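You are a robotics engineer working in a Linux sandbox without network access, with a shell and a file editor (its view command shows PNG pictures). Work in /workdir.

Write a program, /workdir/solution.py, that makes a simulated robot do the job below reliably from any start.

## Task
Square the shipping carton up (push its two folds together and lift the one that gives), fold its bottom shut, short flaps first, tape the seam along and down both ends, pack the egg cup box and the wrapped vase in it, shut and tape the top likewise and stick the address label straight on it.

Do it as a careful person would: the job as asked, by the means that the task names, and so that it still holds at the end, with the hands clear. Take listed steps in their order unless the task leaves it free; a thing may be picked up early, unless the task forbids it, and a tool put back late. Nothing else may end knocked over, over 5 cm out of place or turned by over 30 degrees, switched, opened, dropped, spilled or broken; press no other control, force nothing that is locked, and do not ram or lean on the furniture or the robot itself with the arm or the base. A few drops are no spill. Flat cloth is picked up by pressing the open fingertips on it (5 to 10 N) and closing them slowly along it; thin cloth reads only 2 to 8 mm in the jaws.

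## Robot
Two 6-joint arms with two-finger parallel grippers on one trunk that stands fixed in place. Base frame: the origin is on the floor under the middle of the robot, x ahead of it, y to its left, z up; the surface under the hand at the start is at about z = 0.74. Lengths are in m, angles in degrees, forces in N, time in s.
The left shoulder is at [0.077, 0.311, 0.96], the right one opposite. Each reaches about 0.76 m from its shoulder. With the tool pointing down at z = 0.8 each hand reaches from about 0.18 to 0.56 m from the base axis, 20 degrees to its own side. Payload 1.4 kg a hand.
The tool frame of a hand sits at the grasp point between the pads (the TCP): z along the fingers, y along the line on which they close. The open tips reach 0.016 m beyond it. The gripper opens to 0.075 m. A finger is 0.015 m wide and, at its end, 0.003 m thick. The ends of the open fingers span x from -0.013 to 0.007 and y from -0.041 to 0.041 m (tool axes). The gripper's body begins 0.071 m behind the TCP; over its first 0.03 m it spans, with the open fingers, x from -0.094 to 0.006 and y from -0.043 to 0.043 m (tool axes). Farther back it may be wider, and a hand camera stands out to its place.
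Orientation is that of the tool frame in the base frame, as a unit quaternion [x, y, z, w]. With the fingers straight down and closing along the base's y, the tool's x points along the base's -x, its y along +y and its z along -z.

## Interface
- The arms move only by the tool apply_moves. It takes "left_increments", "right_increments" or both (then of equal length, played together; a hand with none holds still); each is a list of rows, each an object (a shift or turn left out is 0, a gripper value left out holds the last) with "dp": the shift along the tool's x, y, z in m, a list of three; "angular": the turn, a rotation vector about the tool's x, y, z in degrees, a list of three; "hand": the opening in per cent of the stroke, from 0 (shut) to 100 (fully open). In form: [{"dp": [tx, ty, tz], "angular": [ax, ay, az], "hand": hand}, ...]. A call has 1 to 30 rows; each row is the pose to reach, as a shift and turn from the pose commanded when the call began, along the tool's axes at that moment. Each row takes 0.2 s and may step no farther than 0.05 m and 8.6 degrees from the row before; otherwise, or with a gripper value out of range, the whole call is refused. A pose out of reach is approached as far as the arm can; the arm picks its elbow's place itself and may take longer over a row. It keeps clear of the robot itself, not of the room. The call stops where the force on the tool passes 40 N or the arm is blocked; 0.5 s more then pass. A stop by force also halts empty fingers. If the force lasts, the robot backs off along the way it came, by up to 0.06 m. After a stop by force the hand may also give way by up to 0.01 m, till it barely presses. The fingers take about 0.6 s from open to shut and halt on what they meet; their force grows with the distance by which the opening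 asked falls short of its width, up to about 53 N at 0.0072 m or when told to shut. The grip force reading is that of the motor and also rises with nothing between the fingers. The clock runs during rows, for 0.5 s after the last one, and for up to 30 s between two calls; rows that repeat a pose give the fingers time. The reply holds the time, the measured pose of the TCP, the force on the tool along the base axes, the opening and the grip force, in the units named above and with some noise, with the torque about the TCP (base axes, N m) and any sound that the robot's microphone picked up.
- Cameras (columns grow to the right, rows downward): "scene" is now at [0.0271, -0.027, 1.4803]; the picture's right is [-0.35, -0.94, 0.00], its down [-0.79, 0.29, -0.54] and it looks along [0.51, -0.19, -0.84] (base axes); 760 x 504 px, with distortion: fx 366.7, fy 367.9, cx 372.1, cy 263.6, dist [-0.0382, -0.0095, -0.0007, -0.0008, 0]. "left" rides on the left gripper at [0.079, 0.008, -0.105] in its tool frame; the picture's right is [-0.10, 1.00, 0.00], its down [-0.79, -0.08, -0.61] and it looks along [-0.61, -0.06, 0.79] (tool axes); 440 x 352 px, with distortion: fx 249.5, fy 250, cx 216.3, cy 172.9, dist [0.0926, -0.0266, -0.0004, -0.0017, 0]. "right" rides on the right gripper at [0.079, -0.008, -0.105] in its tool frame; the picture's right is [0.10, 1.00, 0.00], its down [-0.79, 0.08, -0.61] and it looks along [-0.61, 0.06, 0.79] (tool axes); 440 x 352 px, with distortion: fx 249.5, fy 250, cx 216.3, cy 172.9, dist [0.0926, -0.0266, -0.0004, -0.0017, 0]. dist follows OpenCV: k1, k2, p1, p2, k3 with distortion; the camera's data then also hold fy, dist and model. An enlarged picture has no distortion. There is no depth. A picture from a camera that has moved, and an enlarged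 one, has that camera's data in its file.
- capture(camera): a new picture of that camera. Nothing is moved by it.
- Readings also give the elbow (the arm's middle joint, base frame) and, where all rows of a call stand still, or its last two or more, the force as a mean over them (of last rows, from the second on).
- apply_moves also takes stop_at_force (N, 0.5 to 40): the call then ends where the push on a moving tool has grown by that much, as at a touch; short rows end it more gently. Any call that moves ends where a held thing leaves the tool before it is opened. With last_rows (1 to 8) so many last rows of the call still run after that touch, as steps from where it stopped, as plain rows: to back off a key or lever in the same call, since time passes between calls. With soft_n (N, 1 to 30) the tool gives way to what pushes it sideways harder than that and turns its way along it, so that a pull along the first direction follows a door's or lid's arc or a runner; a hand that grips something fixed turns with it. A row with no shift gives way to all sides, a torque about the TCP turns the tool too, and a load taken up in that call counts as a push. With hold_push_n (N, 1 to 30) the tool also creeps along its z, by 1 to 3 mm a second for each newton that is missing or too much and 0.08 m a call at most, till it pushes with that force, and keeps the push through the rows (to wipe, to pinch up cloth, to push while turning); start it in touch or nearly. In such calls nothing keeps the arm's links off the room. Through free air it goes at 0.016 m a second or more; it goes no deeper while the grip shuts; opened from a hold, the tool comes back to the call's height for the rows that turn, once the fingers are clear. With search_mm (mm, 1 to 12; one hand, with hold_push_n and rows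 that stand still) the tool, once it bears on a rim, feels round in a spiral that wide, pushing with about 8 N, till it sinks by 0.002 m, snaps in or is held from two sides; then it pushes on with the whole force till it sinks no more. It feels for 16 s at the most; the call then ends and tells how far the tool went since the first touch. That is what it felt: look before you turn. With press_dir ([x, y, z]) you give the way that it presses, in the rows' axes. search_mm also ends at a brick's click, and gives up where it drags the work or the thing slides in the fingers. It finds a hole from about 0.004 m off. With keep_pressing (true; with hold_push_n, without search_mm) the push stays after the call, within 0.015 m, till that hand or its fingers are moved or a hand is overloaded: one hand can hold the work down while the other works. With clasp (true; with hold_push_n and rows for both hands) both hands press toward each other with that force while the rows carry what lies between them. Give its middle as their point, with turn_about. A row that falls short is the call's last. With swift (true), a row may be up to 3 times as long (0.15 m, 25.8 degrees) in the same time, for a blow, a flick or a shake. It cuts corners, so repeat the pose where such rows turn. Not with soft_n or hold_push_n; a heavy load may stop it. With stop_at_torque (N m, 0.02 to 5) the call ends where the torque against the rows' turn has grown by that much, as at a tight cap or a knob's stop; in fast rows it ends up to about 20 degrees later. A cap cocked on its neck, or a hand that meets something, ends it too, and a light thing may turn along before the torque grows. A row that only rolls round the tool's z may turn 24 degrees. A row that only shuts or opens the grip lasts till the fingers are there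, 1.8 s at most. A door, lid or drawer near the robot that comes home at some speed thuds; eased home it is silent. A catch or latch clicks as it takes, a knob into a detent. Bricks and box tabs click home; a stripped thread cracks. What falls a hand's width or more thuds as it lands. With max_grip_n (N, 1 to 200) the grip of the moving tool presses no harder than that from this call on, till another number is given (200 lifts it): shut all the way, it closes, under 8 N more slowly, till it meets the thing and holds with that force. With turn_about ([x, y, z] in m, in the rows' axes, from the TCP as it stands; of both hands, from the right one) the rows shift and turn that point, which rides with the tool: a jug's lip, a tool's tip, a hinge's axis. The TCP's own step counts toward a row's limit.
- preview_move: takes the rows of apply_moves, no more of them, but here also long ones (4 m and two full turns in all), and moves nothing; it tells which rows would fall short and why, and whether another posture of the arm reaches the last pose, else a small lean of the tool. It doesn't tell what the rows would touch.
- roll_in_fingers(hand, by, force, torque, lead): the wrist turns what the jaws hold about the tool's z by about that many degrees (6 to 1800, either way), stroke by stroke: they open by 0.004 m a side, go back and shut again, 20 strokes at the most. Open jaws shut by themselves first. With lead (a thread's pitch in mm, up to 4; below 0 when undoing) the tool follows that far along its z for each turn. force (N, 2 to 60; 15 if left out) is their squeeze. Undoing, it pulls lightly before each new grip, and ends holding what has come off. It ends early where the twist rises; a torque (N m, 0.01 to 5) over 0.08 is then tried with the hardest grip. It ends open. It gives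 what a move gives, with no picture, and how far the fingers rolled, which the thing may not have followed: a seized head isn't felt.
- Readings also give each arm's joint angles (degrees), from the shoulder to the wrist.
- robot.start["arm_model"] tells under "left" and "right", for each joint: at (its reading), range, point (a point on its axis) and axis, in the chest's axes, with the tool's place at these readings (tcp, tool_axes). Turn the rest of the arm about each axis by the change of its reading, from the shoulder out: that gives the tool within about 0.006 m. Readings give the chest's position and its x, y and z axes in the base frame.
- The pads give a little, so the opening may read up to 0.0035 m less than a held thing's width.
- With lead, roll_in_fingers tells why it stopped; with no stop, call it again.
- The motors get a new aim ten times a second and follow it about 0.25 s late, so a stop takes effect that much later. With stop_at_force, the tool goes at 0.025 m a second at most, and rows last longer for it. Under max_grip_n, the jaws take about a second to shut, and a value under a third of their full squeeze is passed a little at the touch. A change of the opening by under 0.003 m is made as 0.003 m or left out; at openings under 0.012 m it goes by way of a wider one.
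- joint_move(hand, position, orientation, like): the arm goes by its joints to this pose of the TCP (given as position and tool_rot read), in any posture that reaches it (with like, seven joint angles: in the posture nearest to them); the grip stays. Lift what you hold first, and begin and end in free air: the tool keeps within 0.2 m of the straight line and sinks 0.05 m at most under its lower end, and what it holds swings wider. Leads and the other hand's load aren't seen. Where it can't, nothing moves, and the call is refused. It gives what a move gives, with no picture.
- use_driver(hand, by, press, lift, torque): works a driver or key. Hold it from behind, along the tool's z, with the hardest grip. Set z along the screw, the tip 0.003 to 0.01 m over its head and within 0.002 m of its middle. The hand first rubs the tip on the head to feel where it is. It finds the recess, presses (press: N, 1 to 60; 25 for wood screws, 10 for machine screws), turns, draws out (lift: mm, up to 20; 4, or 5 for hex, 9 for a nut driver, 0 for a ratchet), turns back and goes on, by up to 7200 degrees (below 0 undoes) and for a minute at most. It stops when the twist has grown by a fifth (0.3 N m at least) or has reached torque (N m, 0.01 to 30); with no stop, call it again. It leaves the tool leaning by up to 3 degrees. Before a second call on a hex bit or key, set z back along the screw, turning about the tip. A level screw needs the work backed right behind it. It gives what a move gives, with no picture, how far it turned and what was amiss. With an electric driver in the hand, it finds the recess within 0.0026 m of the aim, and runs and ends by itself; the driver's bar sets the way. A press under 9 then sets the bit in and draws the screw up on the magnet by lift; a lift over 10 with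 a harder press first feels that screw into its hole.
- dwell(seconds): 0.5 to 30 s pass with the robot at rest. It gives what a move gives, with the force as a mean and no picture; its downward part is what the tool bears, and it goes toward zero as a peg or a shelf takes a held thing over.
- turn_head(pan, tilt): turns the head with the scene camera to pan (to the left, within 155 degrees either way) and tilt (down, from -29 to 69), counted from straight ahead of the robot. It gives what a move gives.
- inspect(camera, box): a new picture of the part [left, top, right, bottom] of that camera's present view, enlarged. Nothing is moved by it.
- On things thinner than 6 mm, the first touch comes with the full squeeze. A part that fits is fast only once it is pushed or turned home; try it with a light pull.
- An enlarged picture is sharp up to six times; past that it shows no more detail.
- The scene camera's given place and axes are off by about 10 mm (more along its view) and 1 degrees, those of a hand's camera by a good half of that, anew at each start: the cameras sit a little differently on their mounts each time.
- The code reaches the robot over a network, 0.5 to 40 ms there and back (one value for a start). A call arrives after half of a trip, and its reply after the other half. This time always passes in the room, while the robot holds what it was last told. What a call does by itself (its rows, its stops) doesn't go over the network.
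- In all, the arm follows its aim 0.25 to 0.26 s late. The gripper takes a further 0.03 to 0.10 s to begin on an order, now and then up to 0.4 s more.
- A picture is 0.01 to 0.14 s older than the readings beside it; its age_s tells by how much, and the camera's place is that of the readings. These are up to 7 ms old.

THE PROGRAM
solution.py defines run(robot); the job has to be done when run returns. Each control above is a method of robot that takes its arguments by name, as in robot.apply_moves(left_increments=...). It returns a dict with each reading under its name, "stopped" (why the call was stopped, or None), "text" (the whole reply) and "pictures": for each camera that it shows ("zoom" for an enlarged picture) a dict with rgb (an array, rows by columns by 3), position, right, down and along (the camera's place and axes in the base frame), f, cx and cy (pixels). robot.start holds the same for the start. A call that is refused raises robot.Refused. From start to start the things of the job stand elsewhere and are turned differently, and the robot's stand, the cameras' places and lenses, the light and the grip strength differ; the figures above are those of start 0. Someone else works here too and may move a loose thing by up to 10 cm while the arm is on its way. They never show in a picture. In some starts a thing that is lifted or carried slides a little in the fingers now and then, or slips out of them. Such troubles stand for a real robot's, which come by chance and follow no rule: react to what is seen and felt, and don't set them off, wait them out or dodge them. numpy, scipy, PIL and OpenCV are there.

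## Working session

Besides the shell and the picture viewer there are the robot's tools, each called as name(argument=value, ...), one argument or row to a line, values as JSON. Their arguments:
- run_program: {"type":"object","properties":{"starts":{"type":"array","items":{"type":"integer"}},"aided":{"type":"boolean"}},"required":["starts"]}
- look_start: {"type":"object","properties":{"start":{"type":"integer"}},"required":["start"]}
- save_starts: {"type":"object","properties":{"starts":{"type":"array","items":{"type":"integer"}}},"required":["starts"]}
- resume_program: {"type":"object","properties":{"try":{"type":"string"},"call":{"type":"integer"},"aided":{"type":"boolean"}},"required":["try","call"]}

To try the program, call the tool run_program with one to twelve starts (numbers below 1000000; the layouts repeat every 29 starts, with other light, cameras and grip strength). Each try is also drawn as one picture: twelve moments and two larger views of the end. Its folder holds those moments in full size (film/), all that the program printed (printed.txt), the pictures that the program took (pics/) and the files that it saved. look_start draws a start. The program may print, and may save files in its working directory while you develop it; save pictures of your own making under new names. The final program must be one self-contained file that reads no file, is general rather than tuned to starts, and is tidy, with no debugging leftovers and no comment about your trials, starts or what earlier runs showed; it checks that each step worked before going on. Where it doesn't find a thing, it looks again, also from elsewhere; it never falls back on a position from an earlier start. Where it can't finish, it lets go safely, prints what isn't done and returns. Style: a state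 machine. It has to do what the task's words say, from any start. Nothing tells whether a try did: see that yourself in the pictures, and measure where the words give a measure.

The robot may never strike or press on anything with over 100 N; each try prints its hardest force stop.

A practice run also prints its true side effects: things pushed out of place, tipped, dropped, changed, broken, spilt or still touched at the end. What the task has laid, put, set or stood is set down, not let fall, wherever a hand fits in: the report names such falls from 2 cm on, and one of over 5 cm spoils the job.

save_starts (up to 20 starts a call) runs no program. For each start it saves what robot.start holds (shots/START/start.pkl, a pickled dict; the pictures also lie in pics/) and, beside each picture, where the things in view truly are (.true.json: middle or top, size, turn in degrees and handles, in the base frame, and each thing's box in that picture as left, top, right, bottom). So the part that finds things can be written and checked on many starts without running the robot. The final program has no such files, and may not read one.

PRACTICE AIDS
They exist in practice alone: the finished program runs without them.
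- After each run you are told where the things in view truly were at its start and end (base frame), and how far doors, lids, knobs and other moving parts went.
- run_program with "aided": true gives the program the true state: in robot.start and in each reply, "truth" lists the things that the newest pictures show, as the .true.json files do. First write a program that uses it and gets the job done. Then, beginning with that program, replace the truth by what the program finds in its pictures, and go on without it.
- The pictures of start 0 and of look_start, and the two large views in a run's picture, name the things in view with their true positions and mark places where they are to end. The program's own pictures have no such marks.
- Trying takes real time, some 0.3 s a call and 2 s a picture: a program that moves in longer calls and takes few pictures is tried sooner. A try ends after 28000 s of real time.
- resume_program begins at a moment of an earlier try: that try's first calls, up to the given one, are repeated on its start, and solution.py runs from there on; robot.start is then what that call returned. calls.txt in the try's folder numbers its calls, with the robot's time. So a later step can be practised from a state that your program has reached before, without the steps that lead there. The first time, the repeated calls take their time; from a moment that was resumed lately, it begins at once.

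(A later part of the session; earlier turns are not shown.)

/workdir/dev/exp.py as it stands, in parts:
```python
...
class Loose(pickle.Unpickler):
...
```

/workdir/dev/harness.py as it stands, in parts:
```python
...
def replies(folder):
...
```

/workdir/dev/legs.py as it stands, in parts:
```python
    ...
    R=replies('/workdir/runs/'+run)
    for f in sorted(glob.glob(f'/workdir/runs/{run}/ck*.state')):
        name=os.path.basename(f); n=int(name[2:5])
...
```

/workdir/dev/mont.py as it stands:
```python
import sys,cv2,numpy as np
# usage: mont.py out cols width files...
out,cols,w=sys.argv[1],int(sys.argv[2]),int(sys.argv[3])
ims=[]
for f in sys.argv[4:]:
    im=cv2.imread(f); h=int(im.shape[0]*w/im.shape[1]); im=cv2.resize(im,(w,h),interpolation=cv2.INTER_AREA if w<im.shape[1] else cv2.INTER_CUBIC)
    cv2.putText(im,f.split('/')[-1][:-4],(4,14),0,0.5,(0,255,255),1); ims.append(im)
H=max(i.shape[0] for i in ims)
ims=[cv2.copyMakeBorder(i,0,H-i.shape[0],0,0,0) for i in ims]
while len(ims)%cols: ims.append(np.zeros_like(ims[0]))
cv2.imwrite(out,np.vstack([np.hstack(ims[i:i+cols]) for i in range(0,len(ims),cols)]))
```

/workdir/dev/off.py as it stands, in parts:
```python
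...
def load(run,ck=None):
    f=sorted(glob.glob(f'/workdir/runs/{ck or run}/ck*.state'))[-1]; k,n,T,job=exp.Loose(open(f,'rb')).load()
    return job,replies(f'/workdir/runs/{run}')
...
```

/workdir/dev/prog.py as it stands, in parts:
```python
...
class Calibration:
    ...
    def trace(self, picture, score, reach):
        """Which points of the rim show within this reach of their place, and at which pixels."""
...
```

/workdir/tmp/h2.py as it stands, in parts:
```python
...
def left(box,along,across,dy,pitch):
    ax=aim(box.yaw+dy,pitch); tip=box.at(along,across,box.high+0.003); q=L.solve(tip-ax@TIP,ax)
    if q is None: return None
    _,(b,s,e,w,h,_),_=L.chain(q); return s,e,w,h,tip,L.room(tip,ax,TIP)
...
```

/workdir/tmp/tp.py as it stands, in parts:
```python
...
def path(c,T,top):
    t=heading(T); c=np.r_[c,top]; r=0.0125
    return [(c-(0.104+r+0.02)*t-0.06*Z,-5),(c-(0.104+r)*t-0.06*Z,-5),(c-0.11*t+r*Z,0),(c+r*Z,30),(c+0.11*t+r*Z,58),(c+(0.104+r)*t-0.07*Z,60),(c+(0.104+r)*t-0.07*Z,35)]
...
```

```bash
cd /workdir; cat dev/src/48_eyes.py; cat dev/src/50_wares.py
```

```text
# ------------------------------------------------------------------------------ finding things

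class Eyes:
    """Takes pictures and finds the things of the job in them."""

    TILT = 57
    PANS = (0, 20, -20)

    def __init__(self, rig):
        self.rig, self.pan, self.backdrop = rig, None, None
        self.lenses = {name: (shot["f"], shot["cx"], shot["cy"], *shot["rgb"].shape[1::-1])
                       for name, shot in rig.robot.start["pictures"].items()}
        self.mounts, self.grey = {name: np.zeros(6) for name in self.lenses}, None

    def picture(self, arm=None, box=None):
        """A picture from the head or from a hand, whose camera changes its exposure all the time."""
        camera = arm.name if arm else "scene"
        box = box or [0, 0, *self.lenses[camera][3:]]
        shot = self.rig.call("inspect", camera=camera, box=box)["pictures"]["zoom"]
        if self.grey is None:
            self.grey = table_grey(shot["rgb"])
        picture = Picture(shot, table_grey(shot["rgb"]) if arm else self.grey, arm)
        picture.place(self.mounts[camera])
        if not arm:
            picture.hide(link for arm in self.rig.arms for link in arm.links())
        return picture

    def overview(self, pan=0):
        if pan != self.pan:
            self.rig.call("turn_head", pan=pan, tilt=self.TILT)
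        picture = self.picture()
        self.pan, self.head = pan, picture.given
        return picture

    def look(self, point, size):
        """An enlarged picture from the head, `size` wide at the point."""
        f, cx, cy, width, height = self.lenses["scene"]
        x, y, z = (point - self.head[0]) @ self.head[1]
        half = min(size * f / z / width, 1) * np.array([width, height]) / 2
        middle = np.clip([cx + f * x / z, cy + f * y / z], half, [width, height] - half)
        return self.picture(box=[int(value) for value in (*(middle - half), *(middle + half))])

    def search(self, name, guesses, measure):
        """Try the guesses that an overview gives, turning the head if none of them holds."""
        for pan in self.PANS:
            for guess in itertools.islice(guesses(self.overview(pan)), 3):
                found = measure(guess)
                if found:
                    if pan:
                        self.overview()
                    return found
        self.overview()
        raise Trouble(f"the {name} is not to be seen")

    @staticmethod
    def patches(picture, mask, high, length, width):
        """The patches on the table that are of about this size, the likeliest first."""
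        def misfit(blob):
            return abs(np.log(max(blob.length, 1e-3) / length)) + abs(np.log(max(blob.width, 1e-3) / width))

        return sorted((blob for blob in picture.blobs(mask, TABLE + high)
                       if 0.1 < blob.centre[0] < 1 and abs(blob.centre[1]) < 0.8 and misfit(blob) < 1),
                      key=misfit)

    # The carton

    def card(self, picture):
        score = picture.coloured(BROWN)
        if self.backdrop and not picture.arm:
            score[picture.borrow(*self.backdrop)] = 0
        return score

    def note_backdrop(self, flat):
        """Remember what else is brown, so that it is not taken for the carton."""
        picture = self.overview()
        other = (picture.coloured(BROWN) > 0) > cv2.dilate(picture.outline(flat.shape()), disc(4))
        self.backdrop = picture.matrix, cv2.dilate(other.astype(np.uint8), disc(3))

    def measure_tube(self, guess, free=True):
        picture = self.look(guess.centre + 0.04 * Z, 0.7)
        score, fits = self.card(picture), []
        for angle in (guess.angle, 2, 45, 85) if free else (guess.angle,):
            fits.append(picture.fit(score, lambda *values: Tube(*values).shape(),
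                                    (*guess.point[:2], guess.yaw, angle), (0.03, 0.03, 10, 15 if free else 0.1)))
        fit = max(fits, key=lambda fit: fit.fill - fit.spill - (not -10 < fit.values[3] < 130))
        if fit.fill < 0.9 or fit.spill > 0.15 or not -10 < fit.values[3] < 130:
            return None
        tube = Tube(*fit.values)
        return tube if free else self.right_way_round(picture, tube)

    @staticmethod
    def right_way_round(picture, flat):
        """The slits between the flaps of a flat carton show which fold is which."""
        def slit(along):
            across = np.r_[np.linspace(-0.11, -0.065, 12), np.linspace(0.065, 0.11, 12)]
            values = picture.sample(picture.value, np.array(
                [[flat.at(along + step, side, 0.011) for side in across]
                 for step in np.linspace(-0.01, 0.01, 21)]))
            return np.mean(1 - values.min(0) / np.median(values, axis=0))

        if slit(SHORT) > slit(LONG):
            return flat
        return Tube(*flat.at(LONG + SHORT)[:2], wrap(flat.yaw + 180))

    def find_flat(self):
        def guesses(picture):
            for blob in self.patches(picture, self.card(picture) > 0, 0.007, 0.345, 0.25):
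                yield Tube(*(blob.centre - 0.17 * heading(blob.yaw))[:2], blob.yaw)

        return self.search("flat carton", guesses, lambda guess: self.measure_tube(guess, free=False))

    def find_tube(self, guess):
        """The lying carton, however far it is open."""
        def guesses(picture):
            for blob in self.patches(picture, self.card(picture) > 0, 0.05, 0.33, 0.3):
                yield Tube(*(guess.point + blob.centre - guess.centre)[:2], guess.yaw, guess.angle)

        return self.measure_tube(guess) or self.search("carton", guesses, self.measure_tube)

    def measure_box(self, guess):
        def box(x, y, yaw, skew, *flaps):
            return Box(x, y, yaw, guess.high, skew, flaps)

        picture = self.look(guess.at(up=0.11), 0.62)
        score = self.card(picture)
        if min(guess.flaps) > 65:
            score[(self.paper(picture, guess.point) > 0) & (picture.outline(guess.shape()) > 0)] = 0
        fit = picture.fit(score, lambda *values: box(*values, guess.skew, *guess.flaps).shape(),
                          (*guess.point[:2], guess.yaw), (0.03, 0.03, 15))
        fit = picture.fit(score, lambda *values: box(*values).shape(),
                          (*fit.values, guess.skew, *guess.flaps), (0.006, 0.006, 4, 3, 14, 14, 14, 14))
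        return box(*fit.values) if fit.fill > 0.85 and fit.spill < 0.15 else None

    def find_box(self, guess):
        def guesses(picture):
            for blob in self.patches(picture, self.card(picture) > 0, guess.high / 2, 0.26, 0.22)[:1]:
                for turn in (0, 45, -45):
                    yield Box(*blob.centre[:2], guess.yaw + turn, guess.high, guess.skew, guess.flaps)

        return self.measure_box(guess) or self.search("standing carton", guesses, self.measure_box)

    # The wares, the label and the tape gun

    @staticmethod
    def wrapping(picture, ware):
        score = picture.coloured(ware.colour)
        if ware == VASE:
            score[picture.coloured(BROWN) > -0.5] = 0
        return score

    def item_guesses(self, picture, ware):
        mask = cv2.morphologyEx((self.wrapping(picture, ware) > 0).astype(np.uint8), cv2.MORPH_OPEN, disc(2))
        if ware == VASE:
            reach = 0.028 * picture.scale(picture.on_plane(np.array(picture.shape[::-1]) / 2, TABLE))
            band = (picture.coloured(BROWN) > -0.5) & (cv2.dilate(mask, disc(reach)) > 0)
            mask = cv2.morphologyEx(mask | band, cv2.MORPH_CLOSE, disc(2))
        for blob in self.patches(picture, mask, 0.025, ware.size[0] + 0.01, ware.size[1] + 0.015):
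            yield Item(ware, *blob.centre[:2], blob.yaw)

    def measure_item(self, guess, picture=None):
        ware = guess.ware
        picture = picture or self.look(guess.centre, 0.35)
        score = self.wrapping(picture, ware)
        fit = max((picture.fit(score, lambda *values: Item(ware, *values).shape(),
                               (*guess.point[:2], guess.yaw + turn), (0.015, 0.015, 20), prior=3)
                   for turn in (0, 60, -60)), key=lambda fit: fit.fill - fit.spill)
        return Item(ware, *fit.values) if fit.fill > 0.72 and fit.spill < 0.2 else None

    def find_item(self, ware):
        return self.search(ware.name, lambda picture: self.item_guesses(picture, ware), self.measure_item)

    def item_under(self, arm, guess):
        """The item as the camera of a hand above it sees it, or None."""
        picture = self.picture(arm)
        for guess in itertools.chain([guess], self.item_guesses(picture, guess.ware)):
            found = self.measure_item(guess, picture)
            if found:
                return found
        return None

    def look_in(self, box):
        """A picture of the carton, and the mask of its mouth when it is open."""
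        picture = self.look(box.at(up=0.08), 0.4)
        mouth = cuboid(box.at(up=Box.ON_BOTTOM + FLAP), rot(Z, box.yaw), (LONG, SHORT, 0))
        return picture, picture.outline([mouth]) > 0

    def stands_open(self, box):
        """Whether the head looks into the carton's shade, not onto a shut end."""
        picture, mouth = self.look_in(box)
        return np.median(picture.value[mouth]) < 0.78

    def shows_inside(self, ware, box):
        """Whether this ware is seen in the shade of the open carton."""
        picture, mouth = self.look_in(box)
        shaded = picture.coloured(ware.colour._replace(value=0.25)) > 0
        area = (mouth & shaded).sum() / picture.scale(box.at(up=0.05)) ** 2
        return area > 0.07 * ware.size[0] * ware.size[1]

    def tape_depth(self, box):
        """How far down the carton's near end the tape reaches."""
        depths, edge = np.arange(0.014, 0.062, 0.002), box.at(-LONG / 2 - 0.002, 0, box.high)
        picture = self.look(edge - 0.04 * Z, 0.3)
        left, middle, right = picture.sample(picture.saturation, np.array(
            [[[edge + (across + step) * box.ey - depth * Z for step in np.linspace(-0.01, 0.01, 9)]
              for depth in depths] for across in (0.046, 0, -0.046)])).mean(2)
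        return min(depths[middle - (left + right) / 2 < 0.1], default=depths[-1])

    @staticmethod
    def paper(picture, point):
        score = np.maximum(picture.white(), picture.coloured(RED))
        return cv2.morphologyEx(score, cv2.MORPH_CLOSE, disc(0.007 * picture.scale(point)))

    def measure_label(self, guess, picture=None):
        picture, high = picture or self.look(guess.centre, 0.3), guess.centre[2] - TABLE
        fit = picture.fit(self.paper(picture, guess.centre), lambda *values: Label(*values, high).shape(),
                          (*guess.point[:2], guess.yaw), (0.015, 0.015, 10), prior=3)
        if fit.fill < (0.7 if picture.arm else 0.88) or fit.spill > 0.2:
            return None
        label = Label(*fit.values, high)
        near, far = picture.sample(picture.coloured(RED), np.array(
            [[label.at(along, across, high) for across in np.linspace(-0.032, 0.032, 17)]
             for along in (-0.05, 0.05)])).mean(1)
        return label if far > near else Label(*label.point[:2], wrap(label.yaw + 180), high)

    def find_label(self):
        def guesses(picture):
            mask = self.paper(picture, np.array([0.45, 0, TABLE])) > 0
            for blob in self.patches(picture, mask, Label.ON_FEEDER, Label.LENGTH, Label.WIDTH):
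                yield Label(*blob.centre[:2], blob.yaw)

        return self.search("label", guesses, self.measure_label)

    def label_in_hand(self, arm, roll):
        """How the hand, rolled by `roll`, holds the label, or None if it is not seen there."""
        middle = arm.at(TIP + 0.04 * Z)
        picture = self.look(middle, 0.28)
        fit = picture.fit(self.paper(picture, middle), lambda *values: HeldLabel(roll, *values).shape(arm),
                          (0, HeldLabel.DEEP, 0, 10), (0.008, 0.005, 5, 10), prior=3)
        return HeldLabel(roll, *fit.values) if fit.fill > 0.6 and fit.spill < 0.4 else None

    def measure_gun(self, guess, picture=None):
        picture = picture or self.look(guess.at(0.05, 0, 0.04), 0.5)
        fit = picture.fit(picture.coloured(RED), lambda *values: Gun(*values).shape(),
                          (*guess.point[:2], guess.yaw), (0.015, 0.015, 8), prior=3)
        return Gun(*fit.values) if fit.fill > 0.8 and fit.spill < 0.25 else None

    def find_gun(self):
        def guesses(picture):
            score = picture.coloured(RED)
            for hub in self.patches(picture, score > 0, Gun.MIDDLE + 0.025, 0.076, 0.076):
                yield max((Gun(*hub.centre[:2], yaw) for yaw in range(-180, 180, 6)),
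                          key=lambda gun: (score * picture.outline(gun.shape())).sum())

        return self.search("tape gun", guesses, self.measure_gun)

    def gun_in_hand(self, arm, guess):
        """How the hand holds the tape gun, or None if it is not seen there."""
        picture = self.look(arm.at(guess.origin / 2), 0.45)
        fit = picture.fit(picture.coloured(RED), lambda *values: HeldGun(*values).shape(arm),
                          guess.values, (0.015, 0.005, 6), prior=10)
        return HeldGun(*fit.values) if fit.fill > 0.4 and fit.spill < 0.25 else None


class Calibration:
    """Works out how the cameras sit on their mounts and how far the arms are off their readings.

    It uses the rim of the flat carton as all three cameras see it, and the shut fingertips.
    """

    SPREADS = np.r_[0.01, 0.01, 0.015, 1, 1, 1, 0.03, 0.03, 5,
                    np.tile([0.005, 0.005, 0.007, 0.6, 0.6, 0.6,
                             0.2, 0.3, 0.5, 3, 2, 2.5, 0.003, 0.003, 0.0015], 2)]
    # Points on the rim of the upper face (along, across, up), and the way out from each.
    RIM, OUT = np.array(
        [[(along, side * 0.123, 0.0074 + min(along, SHORT) * sin(2)), side * Y]
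         for side in (-1, 1) for along in np.linspace(0.02, 0.32, 10)]
        + [[(0.17 + side * (0.172 if abs(across) < 0.05 else 0.168), across, 0.01 + side * 0.0025), side * X]
           for side in (-1, 1) for across in (-0.11, -0.09, -0.07, -0.03, 0, 0.03, 0.07, 0.09, 0.11)]
    ).transpose(1, 0, 2)

    def __init__(self, eyes, flat):
        self.eyes, self.guess, self.views, self.rims, self.tips = eyes, flat, [], [], []

    def add_carton(self, picture):
        card = self.eyes.card(picture)
        face = (card > 0) & (picture.outline(self.guess.shape()) > 0)
        if face.any():
            lit = ramp(10 * picture.value / np.median(picture.value[face]) - 7.5)
            self.views.append((picture, np.where(picture.hidden, 0, np.minimum(card, lit))))

    def add_tip(self, picture, arm):
        offset = finger_offset(picture, arm)
        if offset is not None:
            self.tips.append((picture, arm, arm.reading, picture.project(arm.at(TIP)) + offset))

    def trace(self, picture, score, reach):
        """Which points of the rim show within this reach of their place, and at which pixels."""
        axes, steps = rot(Z, self.flat.yaw), np.arange(-reach, reach, 0.0005)
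        lines = self.flat.point + (self.RIM[:, None] + steps[:, None] * self.OUT[:, None]) @ axes.T
        found = {}
        for index, profile in enumerate(picture.sample(score, lines)):
            edge = np.argmax(np.cumsum(profile))
            if (12 <= edge < len(steps) - 12 and profile[edge - 12:edge - 5].min() > 0.5
                    and profile[edge + 6:edge + 13].max() < -0.5):
                found[index] = picture.project(lines[index, edge:edge + 2].mean(0))
        return picture, list(found), np.reshape(list(found.values()), (-1, 2))

    def apply(self, steps):
        """Set these errors, and give how far the sightings are then off, in millimetres."""
        values, mounts = steps * self.SPREADS, self.eyes.mounts
        mounts["scene"] = values[:6]
        for arm, own in zip(self.eyes.rig.arms, values[9:].reshape(2, -1)):
            mounts[arm.name] = own[:6]
            arm.calibrate(own[6:12], own[12:])
        for picture in {sighting[0] for sighting in self.views + self.tips}:
            picture.place(mounts[picture.arm.name if picture.arm else "scene"])
        self.flat = Tube(*(values[6:9] + (*self.guess.point[:2], self.guess.yaw)))
        misses = [[]]
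        for picture, indices, pixels in self.rims:
            seen = picture.on_plane(pixels, TABLE + self.RIM[indices, 2:]) - self.flat.point
            misses.append(((seen @ rot(Z, self.flat.yaw) - self.RIM[indices]) * self.OUT[indices]).sum(1))
        for picture, arm, reading, pixel in self.tips:
            position, axes = arm.true_pose(reading)
            tip = position + axes @ TIP
            misses.append((picture.project(tip) - pixel) / picture.scale(tip))
        return 1000 * np.concatenate(misses)

    def solve(self):
        """Apply the errors that fit best; False, with none applied, if the sightings disagree."""
        def residuals(steps):
            misses = self.apply(steps)
            return np.r_[misses / (1 + (misses / 2) ** 2) ** 0.3, steps]

        steps = none = np.zeros(len(self.SPREADS))
        self.apply(steps)
        for reach in (0.06, 0.02, 0.012):
            self.rims = [self.trace(picture, score, reach) for picture, score in self.views]
            steps = least_squares(residuals, steps, diff_step=1e-4, ftol=1e-4).x
            misses = np.abs(self.apply(steps))
        good = (sum(len(indices) > 12 for _, indices, _ in self.rims) >= 3 and len(self.tips) >= 4
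                and np.percentile(misses, 80) < 3)
        if not good:
            self.apply(none)
        return good


# ------------------------------------------------------------------------- skills: calibrating

def calibrate(rig, eyes, flat):
    """Show the flat carton to each camera and the fingertips to the head; True if all agrees."""
    sightings = Calibration(eyes, flat)
    sightings.add_carton(eyes.look(flat.centre, 0.65))
    for arm in rig.arms:
        for turn in (25, -35):
            yaw = yaw_of(flat.centre - arm.base) + turn * arm.side
            views = [Goal(at_height(flat.centre - back * heading(yaw), 0.99),
                          aim(yaw, atan2(0.35, back + 0.08) + 24), 0)
                     for back in (0.2, 0.26, 0.14, 0.32, 0.08, 0.38, 0.02)]
            rig.fly({arm: arm.first_in_reach(views)})
            picture = eyes.picture(arm)
            sightings.add_carton(picture)
            sightings.add_tip(picture, arm)
        rig.rest(arm)
    for spots in ([(0.45, 0.13, 0.97), (0.45, -0.11, 0.97)], [(0.36, 0.14, 0.86), (0.34, -0.07, 0.87)],
                  [(0.57, 0.14, 0.86), (0.56, -0.06, 0.87)], [(0.42, 0.48, 0.86), (0.52, -0.3, 0.95)]):
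        rig.fly({arm: Goal(spot, aim(yaw_of(spot - arm.base) - 45 * arm.side, 20, 90 * arm.side), at=TIP)
                 for arm, spot in zip(rig.arms, spots)})
        for arm in rig.arms:
            sightings.add_tip(eyes.look(arm.at(TIP), 0.2), arm)
    agreed = sightings.solve()
    rig.wait(0.5)
    for arm in rig.arms:
        arm.stay()
    rig.rest()
    return agreed


# ------------------------------------------------------------------------------ skills: the wares

class Grasp:
    """A grip across a ware: `along` from its middle, leaning back along it and tilted across it."""

    def __init__(self, ware, lean, tilt, along):
        self.ware, self.lean, self.tilt, self.along = ware, lean, tilt, along
        self.loose, self.firm = ware.size[1] + 0.014, abs(tilt) <= 20

    def goal(self, centre, yaw, up=0.0, width=None, tilt=None, down=0):
        """The hand's goal for the ware at this place; the lower fingertip keeps off the table."""
        tilt = self.tilt if tilt is None else tilt
        lowest = 0.005 + ((width or self.loose) / 2 + 0.003) * abs(sin(tilt)) + 0.007 * sin(self.lean)
        up += max(-0.008, lowest - self.ware.size[2] / 2)
        return Goal(centre + self.along * heading(yaw) + up * Z,
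                    rot(heading(yaw), tilt) @ aim(yaw, 90 - self.lean), width, -down * Z, TIP)


def plan_grasp(arm, item):
    """The most upright grasp of the item that the arm reaches, and the yaw of the hand."""
    choices = itertools.product(range(0, 46, 5), range(-44, 45, 4), (0, -0.02, 0.02))
    for choice in sorted(choices, key=lambda choice: choice[0] + 3 * abs(choice[1]) + 700 * abs(choice[2])):
        grasp = Grasp(item.ware, *choice)
        for yaw in sorted((item.yaw, item.yaw + 180), key=lambda yaw: abs(wrap(yaw))):
            goals = grasp.goal(item.centre, yaw), hover(grasp.goal(item.centre, yaw))
            if all(arm.room(goal.point, goal.axes, TIP) >= 4 for goal in goals):
                return grasp, yaw
    raise Trouble(f"the {item.ware.name} is out of reach")


def hover(goal, width=OPEN):
    return Goal(goal.point + goal.axes @ (0.02, 0, -0.11), goal.axes, width, at=TIP)


def seek(rig, eyes, ware):
    """Find a ware with the head's camera, or else with that of the left hand."""
    arm = rig.left
    rig.aside(arm)
    try:
        return eyes.find_item(ware)
    except Trouble:
        for spot in np.array([(0.27, 0.6, 1), (0.42, 0.47, 1), (0.45, 0.27, 1), (0.38, 0.05, 1)]):
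            rig.fly({arm: Goal(spot, aim(yaw_of(spot - arm.base), 70), OPEN)})
            seen = eyes.item_under(arm, Item(ware, *spot[:2], 0))
            if seen:
                return seen
        raise


def take_hold(rig, eyes, item):
    """Close the left hand on the item, after checking from above it that it still lies there."""
    arm = rig.left
    rig.relax()
    for _ in range(4):
        grasp, yaw = plan_grasp(arm, item)
        rig.fly({arm: hover(grasp.goal(item.centre, yaw))})
        rig.settle(arm)
        seen = eyes.item_under(arm, item)
        if not seen:
            raise Trouble(f"the {item.ware.name} is no longer there")
        if norm(seen.point - item.point) < 0.015 and abs(wrap(seen.yaw - yaw, 180)) < 6:
            break
        item = seen
    else:
        raise Trouble(f"the {item.ware.name} keeps moving")
    centre = (item.centre + seen.centre) / 2
    above = grasp.goal(centre, yaw, width=OPEN)
    above.point = above.point - 0.045 * above.axes[:, 2]
    rig.move({arm: above}, speed=0.1)
    rig.settle(arm)
    rig.track({arm: grasp.goal(centre, yaw, width=OPEN)}, speed=0.05)
    if arm.lag() @ arm.axes[:, 2] > 0.015:
        raise Trouble(f"the fingers landed on the {item.ware.name}")
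    rig.move({arm: grasp.goal(centre, yaw, width=grasp.loose)})
    rig.settle(arm)
    rig.jaws(arm, 0, force=20 if grasp.firm else 6)
    check_held(arm, item.ware)
    return grasp


def lift(rig, grasp):
    arm = rig.left
    arm.carry(1)
    rig.move({arm: hover(Goal(arm.aimed(TIP), arm.wanted[1]), None)}, speed=0.1)
    check_held(arm, grasp.ware)


def draw_nearer(rig):
    """Slide what the left hand holds toward its shoulder and let go of it."""
    arm = rig.left
    way = unit((arm.base - arm.position) * (1, 1, 0))
    rig.track(*[{arm: Goal(arm.aimed() + far * way, push=0.7 * way - Z)} for far in (0.03, 0.06, 0.09)],
              speed=0.05, bearing=True)
    rig.jaws(arm, OPEN)
    rig.relax()
    rig.move({arm: hover(Goal(arm.aimed(TIP), arm.wanted[1]))}, speed=0.1)


def check_held(arm, ware):
    if not ware.size[2] - 0.008 < arm.width < OPEN - 0.004:
        raise Trouble(f"the {ware.name} is not in the hand")


def set_down(rig, grasp, place):
    """Lay the held ware on the table as `place` lies."""
    arm = rig.left

    def over(up, **more):
        return {arm: grasp.goal(place.centre, place.yaw, up, tilt=grasp.tilt / 2, **more)}

    rig.fly(over(0.09))
    check_held(arm, grasp.ware)
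    rig.track(over(0.025), speed=0.1)
    arm.carry()
    rig.track(over(0, down=1), speed=0.04)
    rig.jaws(arm, OPEN)
    rig.move({arm: hover(over(0)[arm])}, speed=0.1)


def lay_in(rig, grasp, box, side):
    """Lay the held ware on the carton's floor, along the long wall on this side.

    The hand comes upright on the way down: only so does it fit between the short flaps.
    """
    arm, (_, width, high) = rig.left, grasp.ware.size

    def over(up, forward=0):
        part = np.clip((0.2 - up) / 0.12, 0, 1)
        across = side * part * (0.06 - width / 2 - 0.15 * max(up - 0.025, 0))
        return {arm: Goal(box.at(0, across, 0.019 + high / 2 + up),
                          rot(box.ex, 11 * side * part) @ aim(box.yaw, 74 + 18 * part + forward))}

    rig.fly({arm: Goal([0.38, 0.38, 1.0], aim(box.yaw, 74))}, over(0.215))
    rig.settle(arm)
    check_held(arm, grasp.ware)
    for up in (0.14, 0.08, 0.05, 0.025, 0):
        rig.track(over(up), speed=0.08 if up > 0.06 else 0.04)
        if arm.lag()[2] < -0.012:
            break
    if arm.position[2] > TABLE + 0.1:
        raise Trouble(f"the {grasp.ware.name} does not go down into the carton")
    arm.carry()
    rig.move({arm: Goal(arm.aimed() - 0.004 * side * box.ey, width=arm.width + 0.011)}, max_grip_n=200)
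    for forward in (0, 5, 8):
        rig.move(over(0.05, forward), speed=0.05)
        if arm.lag()[2] < 0.009:
            break
        rig.move(over(up, forward), speed=0.05)
    rig.move(over(0.08), over(0.14), over(0.19), speed=0.1)
```

```bash
cd /workdir; ls runs/120_start11/pics | sed -n 1,200p | grep -v json | tr '\n' ' '; python3 dev/mont.py tmp/c.png 3 500 runs/120_start11/pics/070_zoom.png runs/120_start11/pics/126_zoom.png runs/120_start11/pics/141_zoom.png; cat dev/off.py; cat dev/exp.py; cat dev/comp.py
```

```text
000_left.png 000_right.png 000_scene.png 004_zoom.png 005_zoom.png 006_zoom.png 008_zoom.png 011_zoom.png 015_zoom.png 017_zoom.png 021_zoom.png 022_zoom.png 025_zoom.png 026_zoom.png 028_zoom.png 029_zoom.png 032_zoom.png 033_zoom.png 039_zoom.png 040_zoom.png 041_zoom.png 042_zoom.png 043_zoom.png 044_zoom.png 045_zoom.png 046_zoom.png 048_zoom.png 049_zoom.png 051_zoom.png 052_zoom.png 055_zoom.png 070_zoom.png 078_zoom.png 081_zoom.png 082_zoom.png 084_zoom.png 085_zoom.png 088_zoom.png 103_zoom.png 104_zoom.png 106_zoom.png 107_zoom.png 110_zoom.png 126_zoom.png 136_zoom.png 138_zoom.png 139_zoom.png 141_zoom.png 148_zoom.png 150_zoom.png 151_zoom.png 155_zoom.png 161_zoom.png 164_zoom.png 165_zoom.png 168_zoom.png 175_zoom.png 177_zoom.png 178_zoom.png 181_zoom.png 188_zoom.png 190_scene.png "offline: rebuild the Picture of a call of a run"
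import sys,glob,pickle; sys.path.insert(0,'/workdir/dev')
from prog import *
from harness import *
import exp
def load(run,ck=None):
    f=sorted(glob.glob(f'/workdir/runs/{ck or run}/ck*.state'))[-1]; k,n,T,job=exp.Loose(open(f,'rb')).load()
    return job,replies(f'/workdir/runs/{run}')
def pic(job,R,n,arm=None):
    for name,m,r in R:
        if m<=n and 'left_position' in r:
            for a in job.rig.arms: a.read(r)
        if m==n: shot=r['pictures']['zoom']
    arm=arm and getattr(job.rig,arm); cam=arm.name if arm else 'scene'
    p=Picture(shot,table_grey(shot['rgb']) if arm else (job.eyes.greys['scene'] if hasattr(job.eyes,'greys') else job.eyes.grey),arm); p.place(job.eyes.mounts[cam]); p.rgb=shot['rgb']
    if not arm: p.hide(l for a in job.rig.arms for l in a.links())
    return p
def show(p,score,shape=None,to='/workdir/tmp/c.png'):
    a=p.rgb[:,:,::-1].copy(); b=cv2.cvtColor(((score+1)*127).astype(np.uint8),cv2.COLOR_GRAY2BGR)
    if shape is not None:
        c,_=cv2.findContours(p.outline(shape),cv2.RETR_EXTERNAL,cv2.CHAIN_APPROX_NONE)
        for i in(a,b): cv2.drawContours(i,c,-1,(0,255,0),1)
    im=np.hstack([a,b])
    if to: cv2.imwrite(to,im)
    return im
"dev driver: checkpoints, trace, snapshots"
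import sys, time, glob, traceback, json
import prog
from prog import *
from harness import *
CFG=json.load(open('/workdir/dev/cfg.json'))
def short(T):
    o=[]; g=lambda n:T.get('shipping carton '+n)
    for n,t in sorted(T.items()):
        if 'now' in t and ('left wall' in n or 'flap' in n and abs(t['now'])>4): o.append(''.join(w[0] for w in n.split()[2:4])+'=%d'%t['now'])
    t=T.get('shipping carton')
    if t: o.append('front %s %d/%d'%(np.round(t['centre'],3).tolist(),t['yaw'],t['tilt']))
    return ' '.join(o)
def true_box(T):
    l,r=(np.array(T[f'shipping carton {s} wall']['centre']) for s in('left','right')); return (l+r)/2,yaw_of(r-l)
class Loose(pickle.Unpickler):
    def find_class(self,m,n):
        if n=='State': return lambda v:State(v) if v in [s.value for s in State] else State[CFG.get('was',{}).get(v,'FETCH')]
        return super().find_class(m,n)
def run(robot):
    px=Proxy(robot); job=None; tr=open('trace.txt','w',buffering=1); T=px.truth
    if robot.start.get('time_s',0)>0:
        key=(robot.start['time_s'],list(robot.start['left_position']))
        for f in sorted(glob.glob('/workdir/runs/*/ck*.state'),key=lambda f:(round(abs(float(f[:-6].split('_')[-1])-key[0]),1),-int(f[14:17])))[:6]:
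            try: k,n,t,j=Loose(open(f,'rb')).load()
            except Exception: continue
            print(f[14:],key[0],np.subtract(k[1],key[1]))
            if np.allclose(k[1],key[1],atol=3e-3) and abs(k[0]-key[0])<3: job=j; px.n=n; T.update(t); job.rig.robot=px; break
        assert job
    else: job=Job(px)
    rig,eyes=job.rig,job.eyes
    if isinstance(rig.sounds,str): rig.sounds=collections.Counter(); job.to_do=list(Step)
    fresh=Job(px)
    for o,f in ((job,fresh),(rig,fresh.rig),(eyes,fresh.eyes),*zip(rig.arms,fresh.rig.arms)):
        for k,v in vars(f).items(): vars(o).setdefault(k,v)
    if eyes.grey is None and hasattr(eyes,'greys'): eyes.grey=eyes.greys['scene']
    def snap(name,P=None,size=0.6):
        if P is None: P=np.array([0.43,0.04,0.85])
        if eyes.pan is None: return
        old=px.last; Eyes.look(eyes,P,size); cv2.imwrite(f's{px.n:03d}_{name}.png',px.last['pictures']['zoom']['rgb'][:,:,::-1])
    move=Rig.move
    def traced(self,*legs,**k):
        fr=[f for f in traceback.extract_stack()[:-1] if f.filename.endswith(('prog.py','<string>'))]; fr=[f for f in fr if f.filename=='<string>' or f.lineno>Path.row.__code__.co_firstlineno+20] or fr
        try: move(self,*legs,**k)
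        finally:
            f=fr[-1]; s=f'{px.n} {f.name}:{f.lineno}'
            for a in rig.arms:
                gs=[leg[a] for leg in legs if a in leg]
                if gs:
                    at=gs[-1].at; s+=f" | {a.name[0]} {np.round(a.at(at),3).tolist()} d{np.round(-a.lag(at)*1000).astype(int).tolist()} r{angle_between(a.axes,a.wanted[1]):.0f} F{np.round(px.last.get(a.name+'_ft_force',0)).astype(int).tolist()} w{a.width*1000:.1f}"
            s=s.replace(', ',',')+(' ~'+px.last['heard'] if px.last.get('heard') else '')
            if f.name in CFG['snap']:
                c=CFG['snap'][f.name]; a=[a for a in rig.arms if any(a in leg for leg in legs)][-1]
                snap(f'{f.name[:8]}{f.lineno}',a.position if c[0]=='hand' else np.array(c[0]),c[1]); s+=' :: '+short(T)+''.join(f" {n[:5]} {np.round(T[n]['centre'],3).tolist()} {T[n]['yaw']:.0f}/{T[n]['tilt']}" for n in c[2:] if n in T)
            print(s,file=tr)
    Rig.move=traced
    def watch(name,show):
        f=getattr(Eyes,name)
        def g(self,*a,**k):
            r=f(self,*a,**k)
            try: s=show(r) if r is not None else None
            except KeyError: s=''
            print(px.n,name,r is not None and hasattr(r,'point') and (np.round(r.point[:2],3).tolist(),round(r.yaw)),s,file=tr); return r
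        setattr(Eyes,name,g)
    def err(n,p,yaw,per=360): t=T[n]; return f"err {((p-t['centre'])[:2]*1000).round().tolist()} {wrap(yaw-t['yaw'],per):.1f}"
    for n in('find_flat','find_tube'): watch(n,lambda r:f'angle {r.angle:.0f} '+err('shipping carton',r.at(0.1),r.yaw)+' '+short(T))
    for n in('find_item','item_under'): watch(n,lambda r:r.ware.name+' '+err(r.ware.name,r.point,r.yaw,180))
    watch('find_label',lambda r:err('address label',r.point,r.yaw-90)); watch('find_gun',lambda r:err('red tape gun',r.at(0.035,0.009),r.yaw+180))
    watch('find_box',lambda r:f'skew {r.skew:.0f} flaps {np.round(r.flaps).tolist()} '+(f"err {((r.point-true_box(T)[0])[:2]*1000).round().tolist()} {wrap(r.yaw-true_box(T)[1],180):.1f} "+short(T) if T else ''))
    def true_held():
        t=T['red tape gun']; a=rig.right; h,c=(a.axes.T@(np.array(p)-a.position) for p in(t['handles'][0],t['centre'])); d=c-h
        sw=atan2(-d[2],d[0]); l=rot(Y,sw).T@h; return f"true out {l[0]+0.129:.3f} deep {h[2]+(l[0])*sin(sw):.3f} swing {sw:.0f}"
    watch('gun_in_hand',lambda r:str(np.round(r.values,3))+(true_held() if 'red tape gun' in T else ''))
    watch('label_in_hand',lambda r:str(np.round(r.values,4)))
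    watch('stands_open',lambda r:str(r)); watch('tape_depth',lambda r:str(r))
    watch('measure_gun',lambda r:err('red tape gun',r.at(0.035,0.009),r.yaw+180))
    watch('measure_label',lambda r:err('address label',r.point,r.yaw-90))
    if CFG.get('script'):
        env=dict(globals(),**locals())
        try: exec(open('/workdir/dev/'+CFG['script']).read(),env)
        except Exception: print(''.join(traceback.format_exc().splitlines(True)[-7:]))
        return
    t0=time.time(); line=''
    try:
      while job.state is not State.DONE and job.tries()<CFG.get('visits',Job.VISITS)+(2 if job.state.name in('CLEAR','TAKE_GUN','SQUARE') else 0):
        name=job.state.name+('' if job.bottom_up else '2')
        if name==CFG.get('stop') and line: break
        if line or not px.n:
          if px.n:
            rig.wait(0.5); rig.robot=None
            pickle.dump(((px.last['time_s'],list(px.last['left_position'])),px.n,T,job),open(f"ck{px.n:03d}_{name}_{px.last['time_s']:.1f}.state",'wb')); rig.robot=px
        print('==',name,px.n,file=tr); line+=f' {name}@{px.n}'
        job.step()
        if CFG.get('film'): snap(name,None,0.7)
    finally:
        print(line,'->',job.state.name,px.n,f'{time.time()-t0:.0f}s',short(T))
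        if job.state is State.DONE:
            snap('end',job.box.at(up=0.08),0.35)
            try:
                c,y=true_box(T); l=T['address label']; print('label',((np.array(l['centre'])-c)@rot(Z,y)*1000).round(),round(wrap(l['yaw']+90-y,180)),[s.name for s in job.to_do])
            except KeyError as e: print('no truth',e)
        if CFG.get("away",0): px.turn_head(pan=150,tilt=-20); px.capture(camera='scene')
line=[]
def until(*names):
    while job.state.name not in names:
        if job.tries()>=7: raise RuntimeError('stuck '+job.state.name)
        name=job.state.name; print('==',name,px.n,file=tr); line.append(f'{name}@{px.n}'); job.step(); snap(name,None,0.7)
try:
    until('FOLD_SHORT')
    job.state=State.TAKE_GUN; until('SET_GUN'); sw=[round(job.held.values[2])]
    job.put_gun_down(homeward=True)
    job.state=State.TIDY; until('DONE')
    print('==','LABEL',px.n,file=tr)
    for _ in range(2):
        try:
            rig.aside(rig.right); label=eyes.find_label(); rig.rest(rig.right); roll=peel_label(rig,eyes,label); break
        except Trouble as e: print(e); rig.ease(); rig.withdraw()
    rig.fly({rig.right: Goal([0.3,-0.2,1.06],aim(70,0,roll),at=TIP)})
    h=eyes.label_in_hand(rig.right,roll); print('swing',sw,'label',h and np.round(h.values,3)); snap('label',rig.right.position,0.35)
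finally:
    print(' '.join(line),px.n); px.turn_head(pan=150,tilt=-20); px.capture(camera='scene')
```

View /workdir/tmp/c.png

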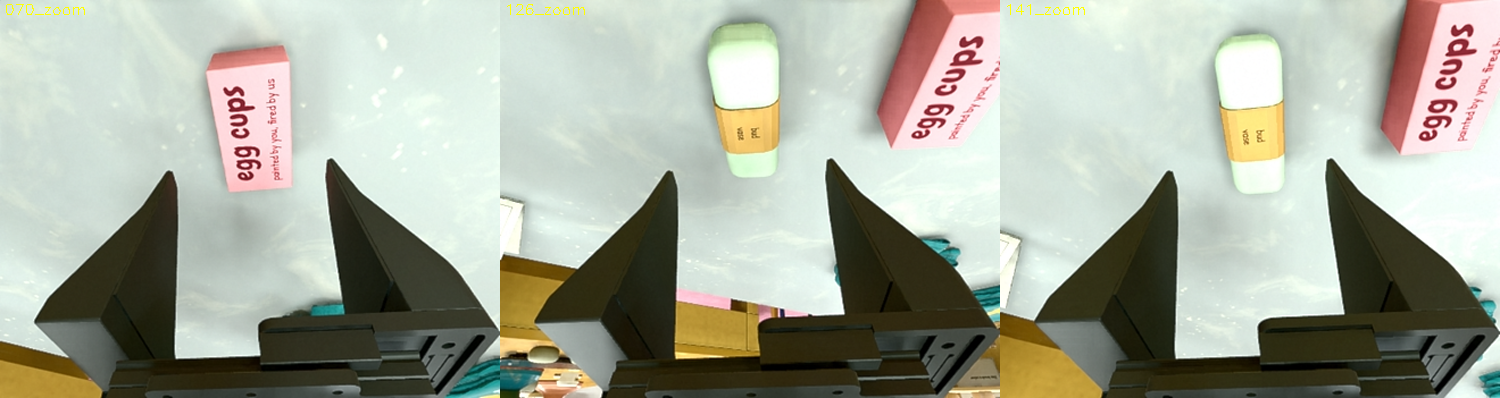

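```bash
cd /workdir; cat dev/harness.py; grep -c item_under runs/*/trace.txt | grep -v ':0'; ls shots | tr '\n' ' '; du -sh runs; df -h . | tail -1
```

```text
import re, pickle, json, numpy as np, cv2, os, glob
np.set_printoptions(precision=3,suppress=True,linewidth=170)
class Proxy:
    "counts calls, keeps the newest truth, records replies"
    def __init__(s,robot,n=0):
        s.r=robot; s.n=n; s.truth={}; s.start=robot.start; s.Refused=robot.Refused; s.replay=getattr(robot,'replay',0) is True
        s.log=open('log.state','wb') if not s.replay else None; s.seen=set(); s.texts=open('texts.txt','w',buffering=1) if not s.replay else None; s.take('start',robot.start)
    def take(s,name,r):
        for t in r.get('truth') or []: s.truth[t['name']]=t
        for line in r.get('text','').splitlines():
            if 'leant' in line or 'out of reach' in line: print('  !',s.n,line[:200])
            if 'heard' in line and line.replace('rip','').strip(' ,')[-1]!=':': print('  ~',s.n,line[:120])
        if name in('apply_moves','joint_move') and not s.replay:
            for line in r.get('text','').splitlines():
                key=re.sub(r'[-0-9.,\[\] ]+','#',line)
                if key not in s.seen: s.seen.add(key); print(s.n,line[:300],file=s.texts)
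        if s.log:
            k={a:b for a,b in r.items() if a not in('text','arm_model')}
            k['pictures']={c:dict(p,rgb=p['rgb'][::40,::40].copy(),shape=p['rgb'].shape) for c,p in (r.get('pictures') or {}).items()}
            pickle.dump((name,s.n,k),s.log); s.log.flush()
        s.last=r; return r
    def __getattr__(s,name):
        def f(**k):
            s.n+=1
            return s.take(name,getattr(s.r,name)(**k))
        return f
def replies(folder):
    f=open(folder+'/log.state','rb'); out=[]; files=sorted(glob.glob(folder+'/pics/*_zoom.png'),key=lambda n:int(os.path.basename(n).split('_')[0]))
    while True:
        try: name,n,r=pickle.load(f)
        except EOFError: return out
        for c,p in r['pictures'].items():
            if c=='zoom' and name!='start':
                while files:
                    fn=files.pop(0); im=cv2.imread(fn)[:,:,::-1]
                    if im.shape==p['shape'] and np.abs(im[::40,::40].astype(int)-p['rgb']).mean()<1: p['rgb']=np.ascontiguousarray(im); p['file']=fn; break
                else: return out
            else: p['rgb']=np.zeros(p['shape'],np.uint8)
        out.append((name,n,r))
class Replay:
    replay=True; Refused=KeyError
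    def __init__(s,folder): s.all=replies(folder); s.start=s.last=s.all.pop(0)[2]
    def __getattr__(s,name):
        def f(**k):
            if name!='inspect' and s.all[0][0]=='inspect': return dict(s.last,stopped=None)
            while s.all[0][0]!=name: s.last=s.all.pop(0)[2]
            r=s.all.pop(0)[2]
            if name!='inspect': s.last=r
            return r
        return f
runs/093_start22/trace.txt:5
runs/093_start8/trace.txt:4
runs/097_start0/trace.txt:4
runs/097_start15/trace.txt:4
runs/102_start0/trace.txt:4
runs/102_start15/trace.txt:5
runs/113_start0/trace.txt:5
runs/114_start0/trace.txt:2
runs/115_start0/trace.txt:2
runs/117_start19/trace.txt:5
runs/117_start4/trace.txt:6
runs/119_start19/trace.txt:6
runs/119_start22/trace.txt:4
runs/119_start23/trace.txt:5
runs/119_start8/trace.txt:7
runs/120_start11/trace.txt:10
runs/120_start14/trace.txt:4
runs/120_start20/trace.txt:5
runs/120_start22/trace.txt:4
0 1 10 11 12 13 14 15 16 17 18 19 2 20 21 22 23 24 25 26 27 28 3 4 5 6 7 8 9 2.8G	runs
/dev/vda        252G  4.4G   77G   6% /
```

```bash
cd /workdir; cat > dev/mkbench.py <<'E'
import sys,glob,pickle,re; sys.path.insert(0,'/workdir/dev')
from off import *
B=[]
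for tf in sorted(glob.glob('/workdir/runs/*/trace.txt')):
    run=tf.split('/')[-2]; L=[l.split() for l in open(tf) if ' item_under ' in l]
    if not L: continue
    R=replies('/workdir/runs/'+run); fs=sorted(glob.glob(f'/workdir/runs/{run}/ck*.state'))
    cal=None
    if fs:
        try:
            k,n,T,job=exp.Loose(open(fs[-1],'rb')).load(); cal=(job.rig.left.offsets,job.rig.left.base,job.eyes.mounts['left'])
        except Exception as e: pass
    for l in L:
        n=int(l[0]); last=None
        for name,m,r in R:
            if m<=n and 'left_position' in r: last=r
            if m==n and 'zoom' in r['pictures']:
                B.append(dict(run=run,n=n,shot=r['pictures']['zoom'],reply={k:v for k,v in last.items() if k!='pictures'},truth=r.get('truth'),cal=cal,line=' '.join(l)))
pickle.dump(B,open('/workdir/tmp/bench_items.pkl','wb')); print(len(B))
E
python3 dev/mkbench.py
cat > tmp/m.py <<'E'
import pickle,cv2,numpy as np
B=pickle.load(open('/workdir/tmp/bench_items.pkl','rb'))
seen={};ims=[]
for b in B:
    s=b['run'].split('_')[1]; seen[s]=seen.get(s,0)+1
    if seen[s]<=4:
        im=cv2.resize(b['shot']['rgb'][:,:,::-1],(200,160),interpolation=cv2.INTER_AREA); cv2.putText(im,f"{b['run'][:3]}s{s[5:]} {b['n']}",(2,155),0,0.45,(0,255,255),1); ims.append(im)
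while len(ims)%8: ims.append(ims[0]*0)
cv2.imwrite('/workdir/tmp/c.png',np.vstack([np.hstack(ims[i:i+8]) for i in range(0,len(ims),8)]))
E
python3 tmp/m.py
```

```text
91
```

View /workdir/tmp/c.png

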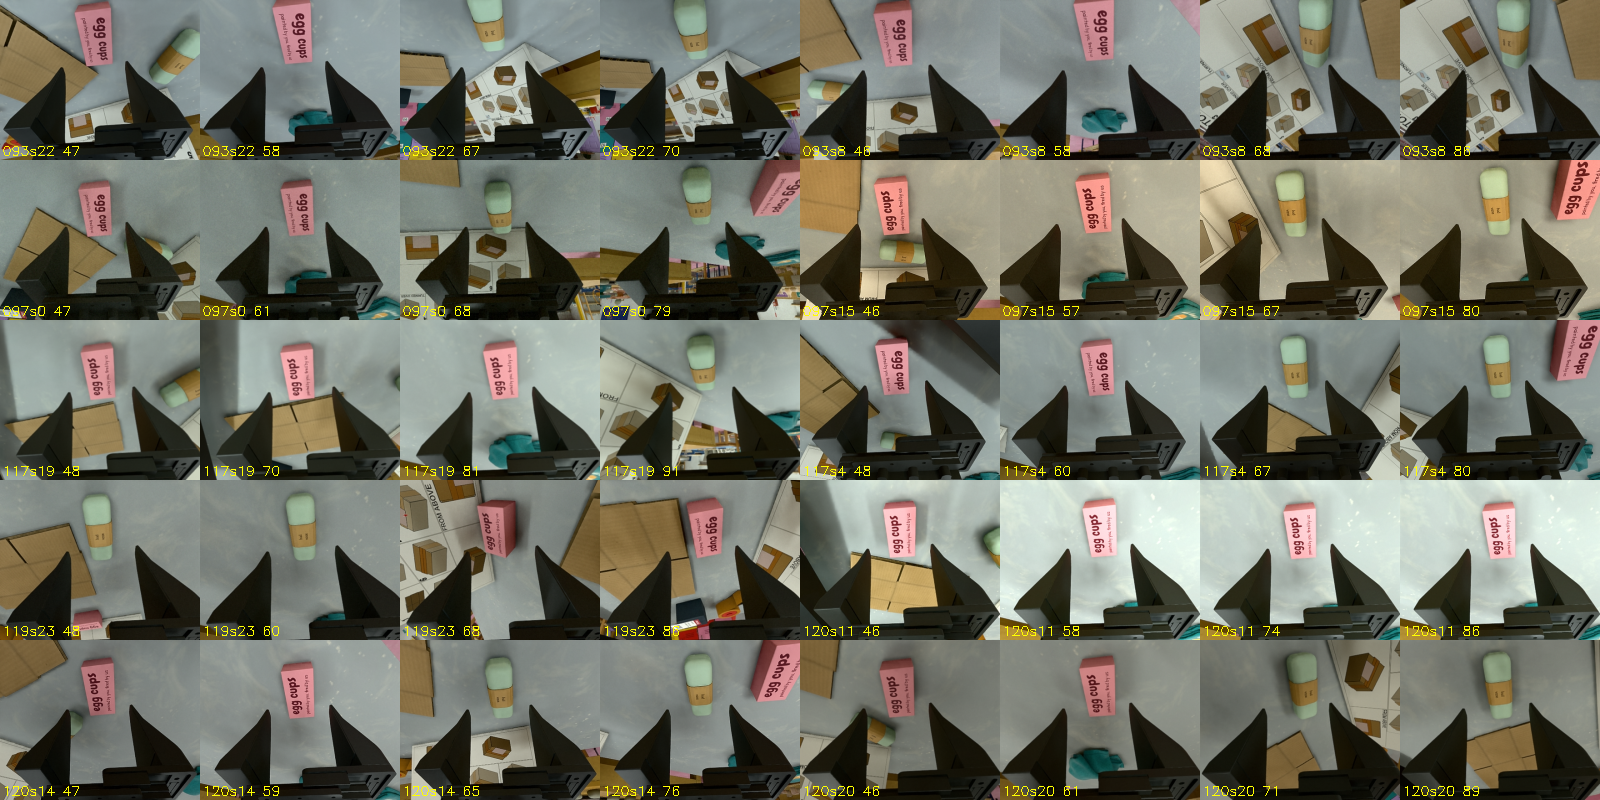

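save_starts(
  starts=[29,30,31,32,33,34,35,36,37,38,39,40,41,42,43,44,45,46,47,48],
)

```text
shots/29: start.pkl, pics/000_scene.true.json, pics/000_right.true.json, pics/000_left.true.json
shots/30: start.pkl, pics/000_scene.true.json, pics/000_right.true.json, pics/000_left.true.json
shots/31: start.pkl, pics/000_scene.true.json, pics/000_right.true.json, pics/000_left.true.json
shots/32: start.pkl, pics/000_scene.true.json, pics/000_right.true.json, pics/000_left.true.json
shots/33: start.pkl, pics/000_scene.true.json, pics/000_right.true.json, pics/000_left.true.json
shots/34: start.pkl, pics/000_scene.true.json, pics/000_right.true.json, pics/000_left.true.json
shots/35: start.pkl, pics/000_scene.true.json, pics/000_right.true.json, pics/000_left.true.json
shots/36: start.pkl, pics/000_scene.true.json, pics/000_right.true.json, pics/000_left.true.json
shots/37: start.pkl, pics/000_scene.true.json, pics/000_right.true.json, pics/000_left.true.json
shots/38: start.pkl, pics/000_scene.true.json, pics/000_right.true.json, pics/000_left.true.json
shots/39: start.pkl, pics/000_scene.true.json, pics/000_right.true.json, pics/000_left.true.json
shots/40: start.pkl, pics/000_scene.true.json, pics/000_right.true.json, pics/000_left.true.json
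shots/41: start.pkl, pics/000_scene.true.json, pics/000_right.true.json, pics/000_left.true.json
shots/42: start.pkl, pics/000_scene.true.json, pics/000_right.true.json, pics/000_left.true.json
shots/43: start.pkl, pics/000_scene.true.json, pics/000_right.true.json, pics/000_left.true.json
shots/44: start.pkl, pics/000_scene.true.json, pics/000_right.true.json, pics/000_left.true.json
shots/45: start.pkl, pics/000_scene.true.json, pics/000_right.true.json, pics/000_left.true.json
shots/46: start.pkl, pics/000_scene.true.json, pics/000_right.true.json, pics/000_left.true.json
shots/47: start.pkl, pics/000_scene.true.json, pics/000_right.true.json, pics/000_left.true.json
shots/48: start.pkl, pics/000_scene.true.json, pics/000_right.true.json, pics/000_left.true.json
```

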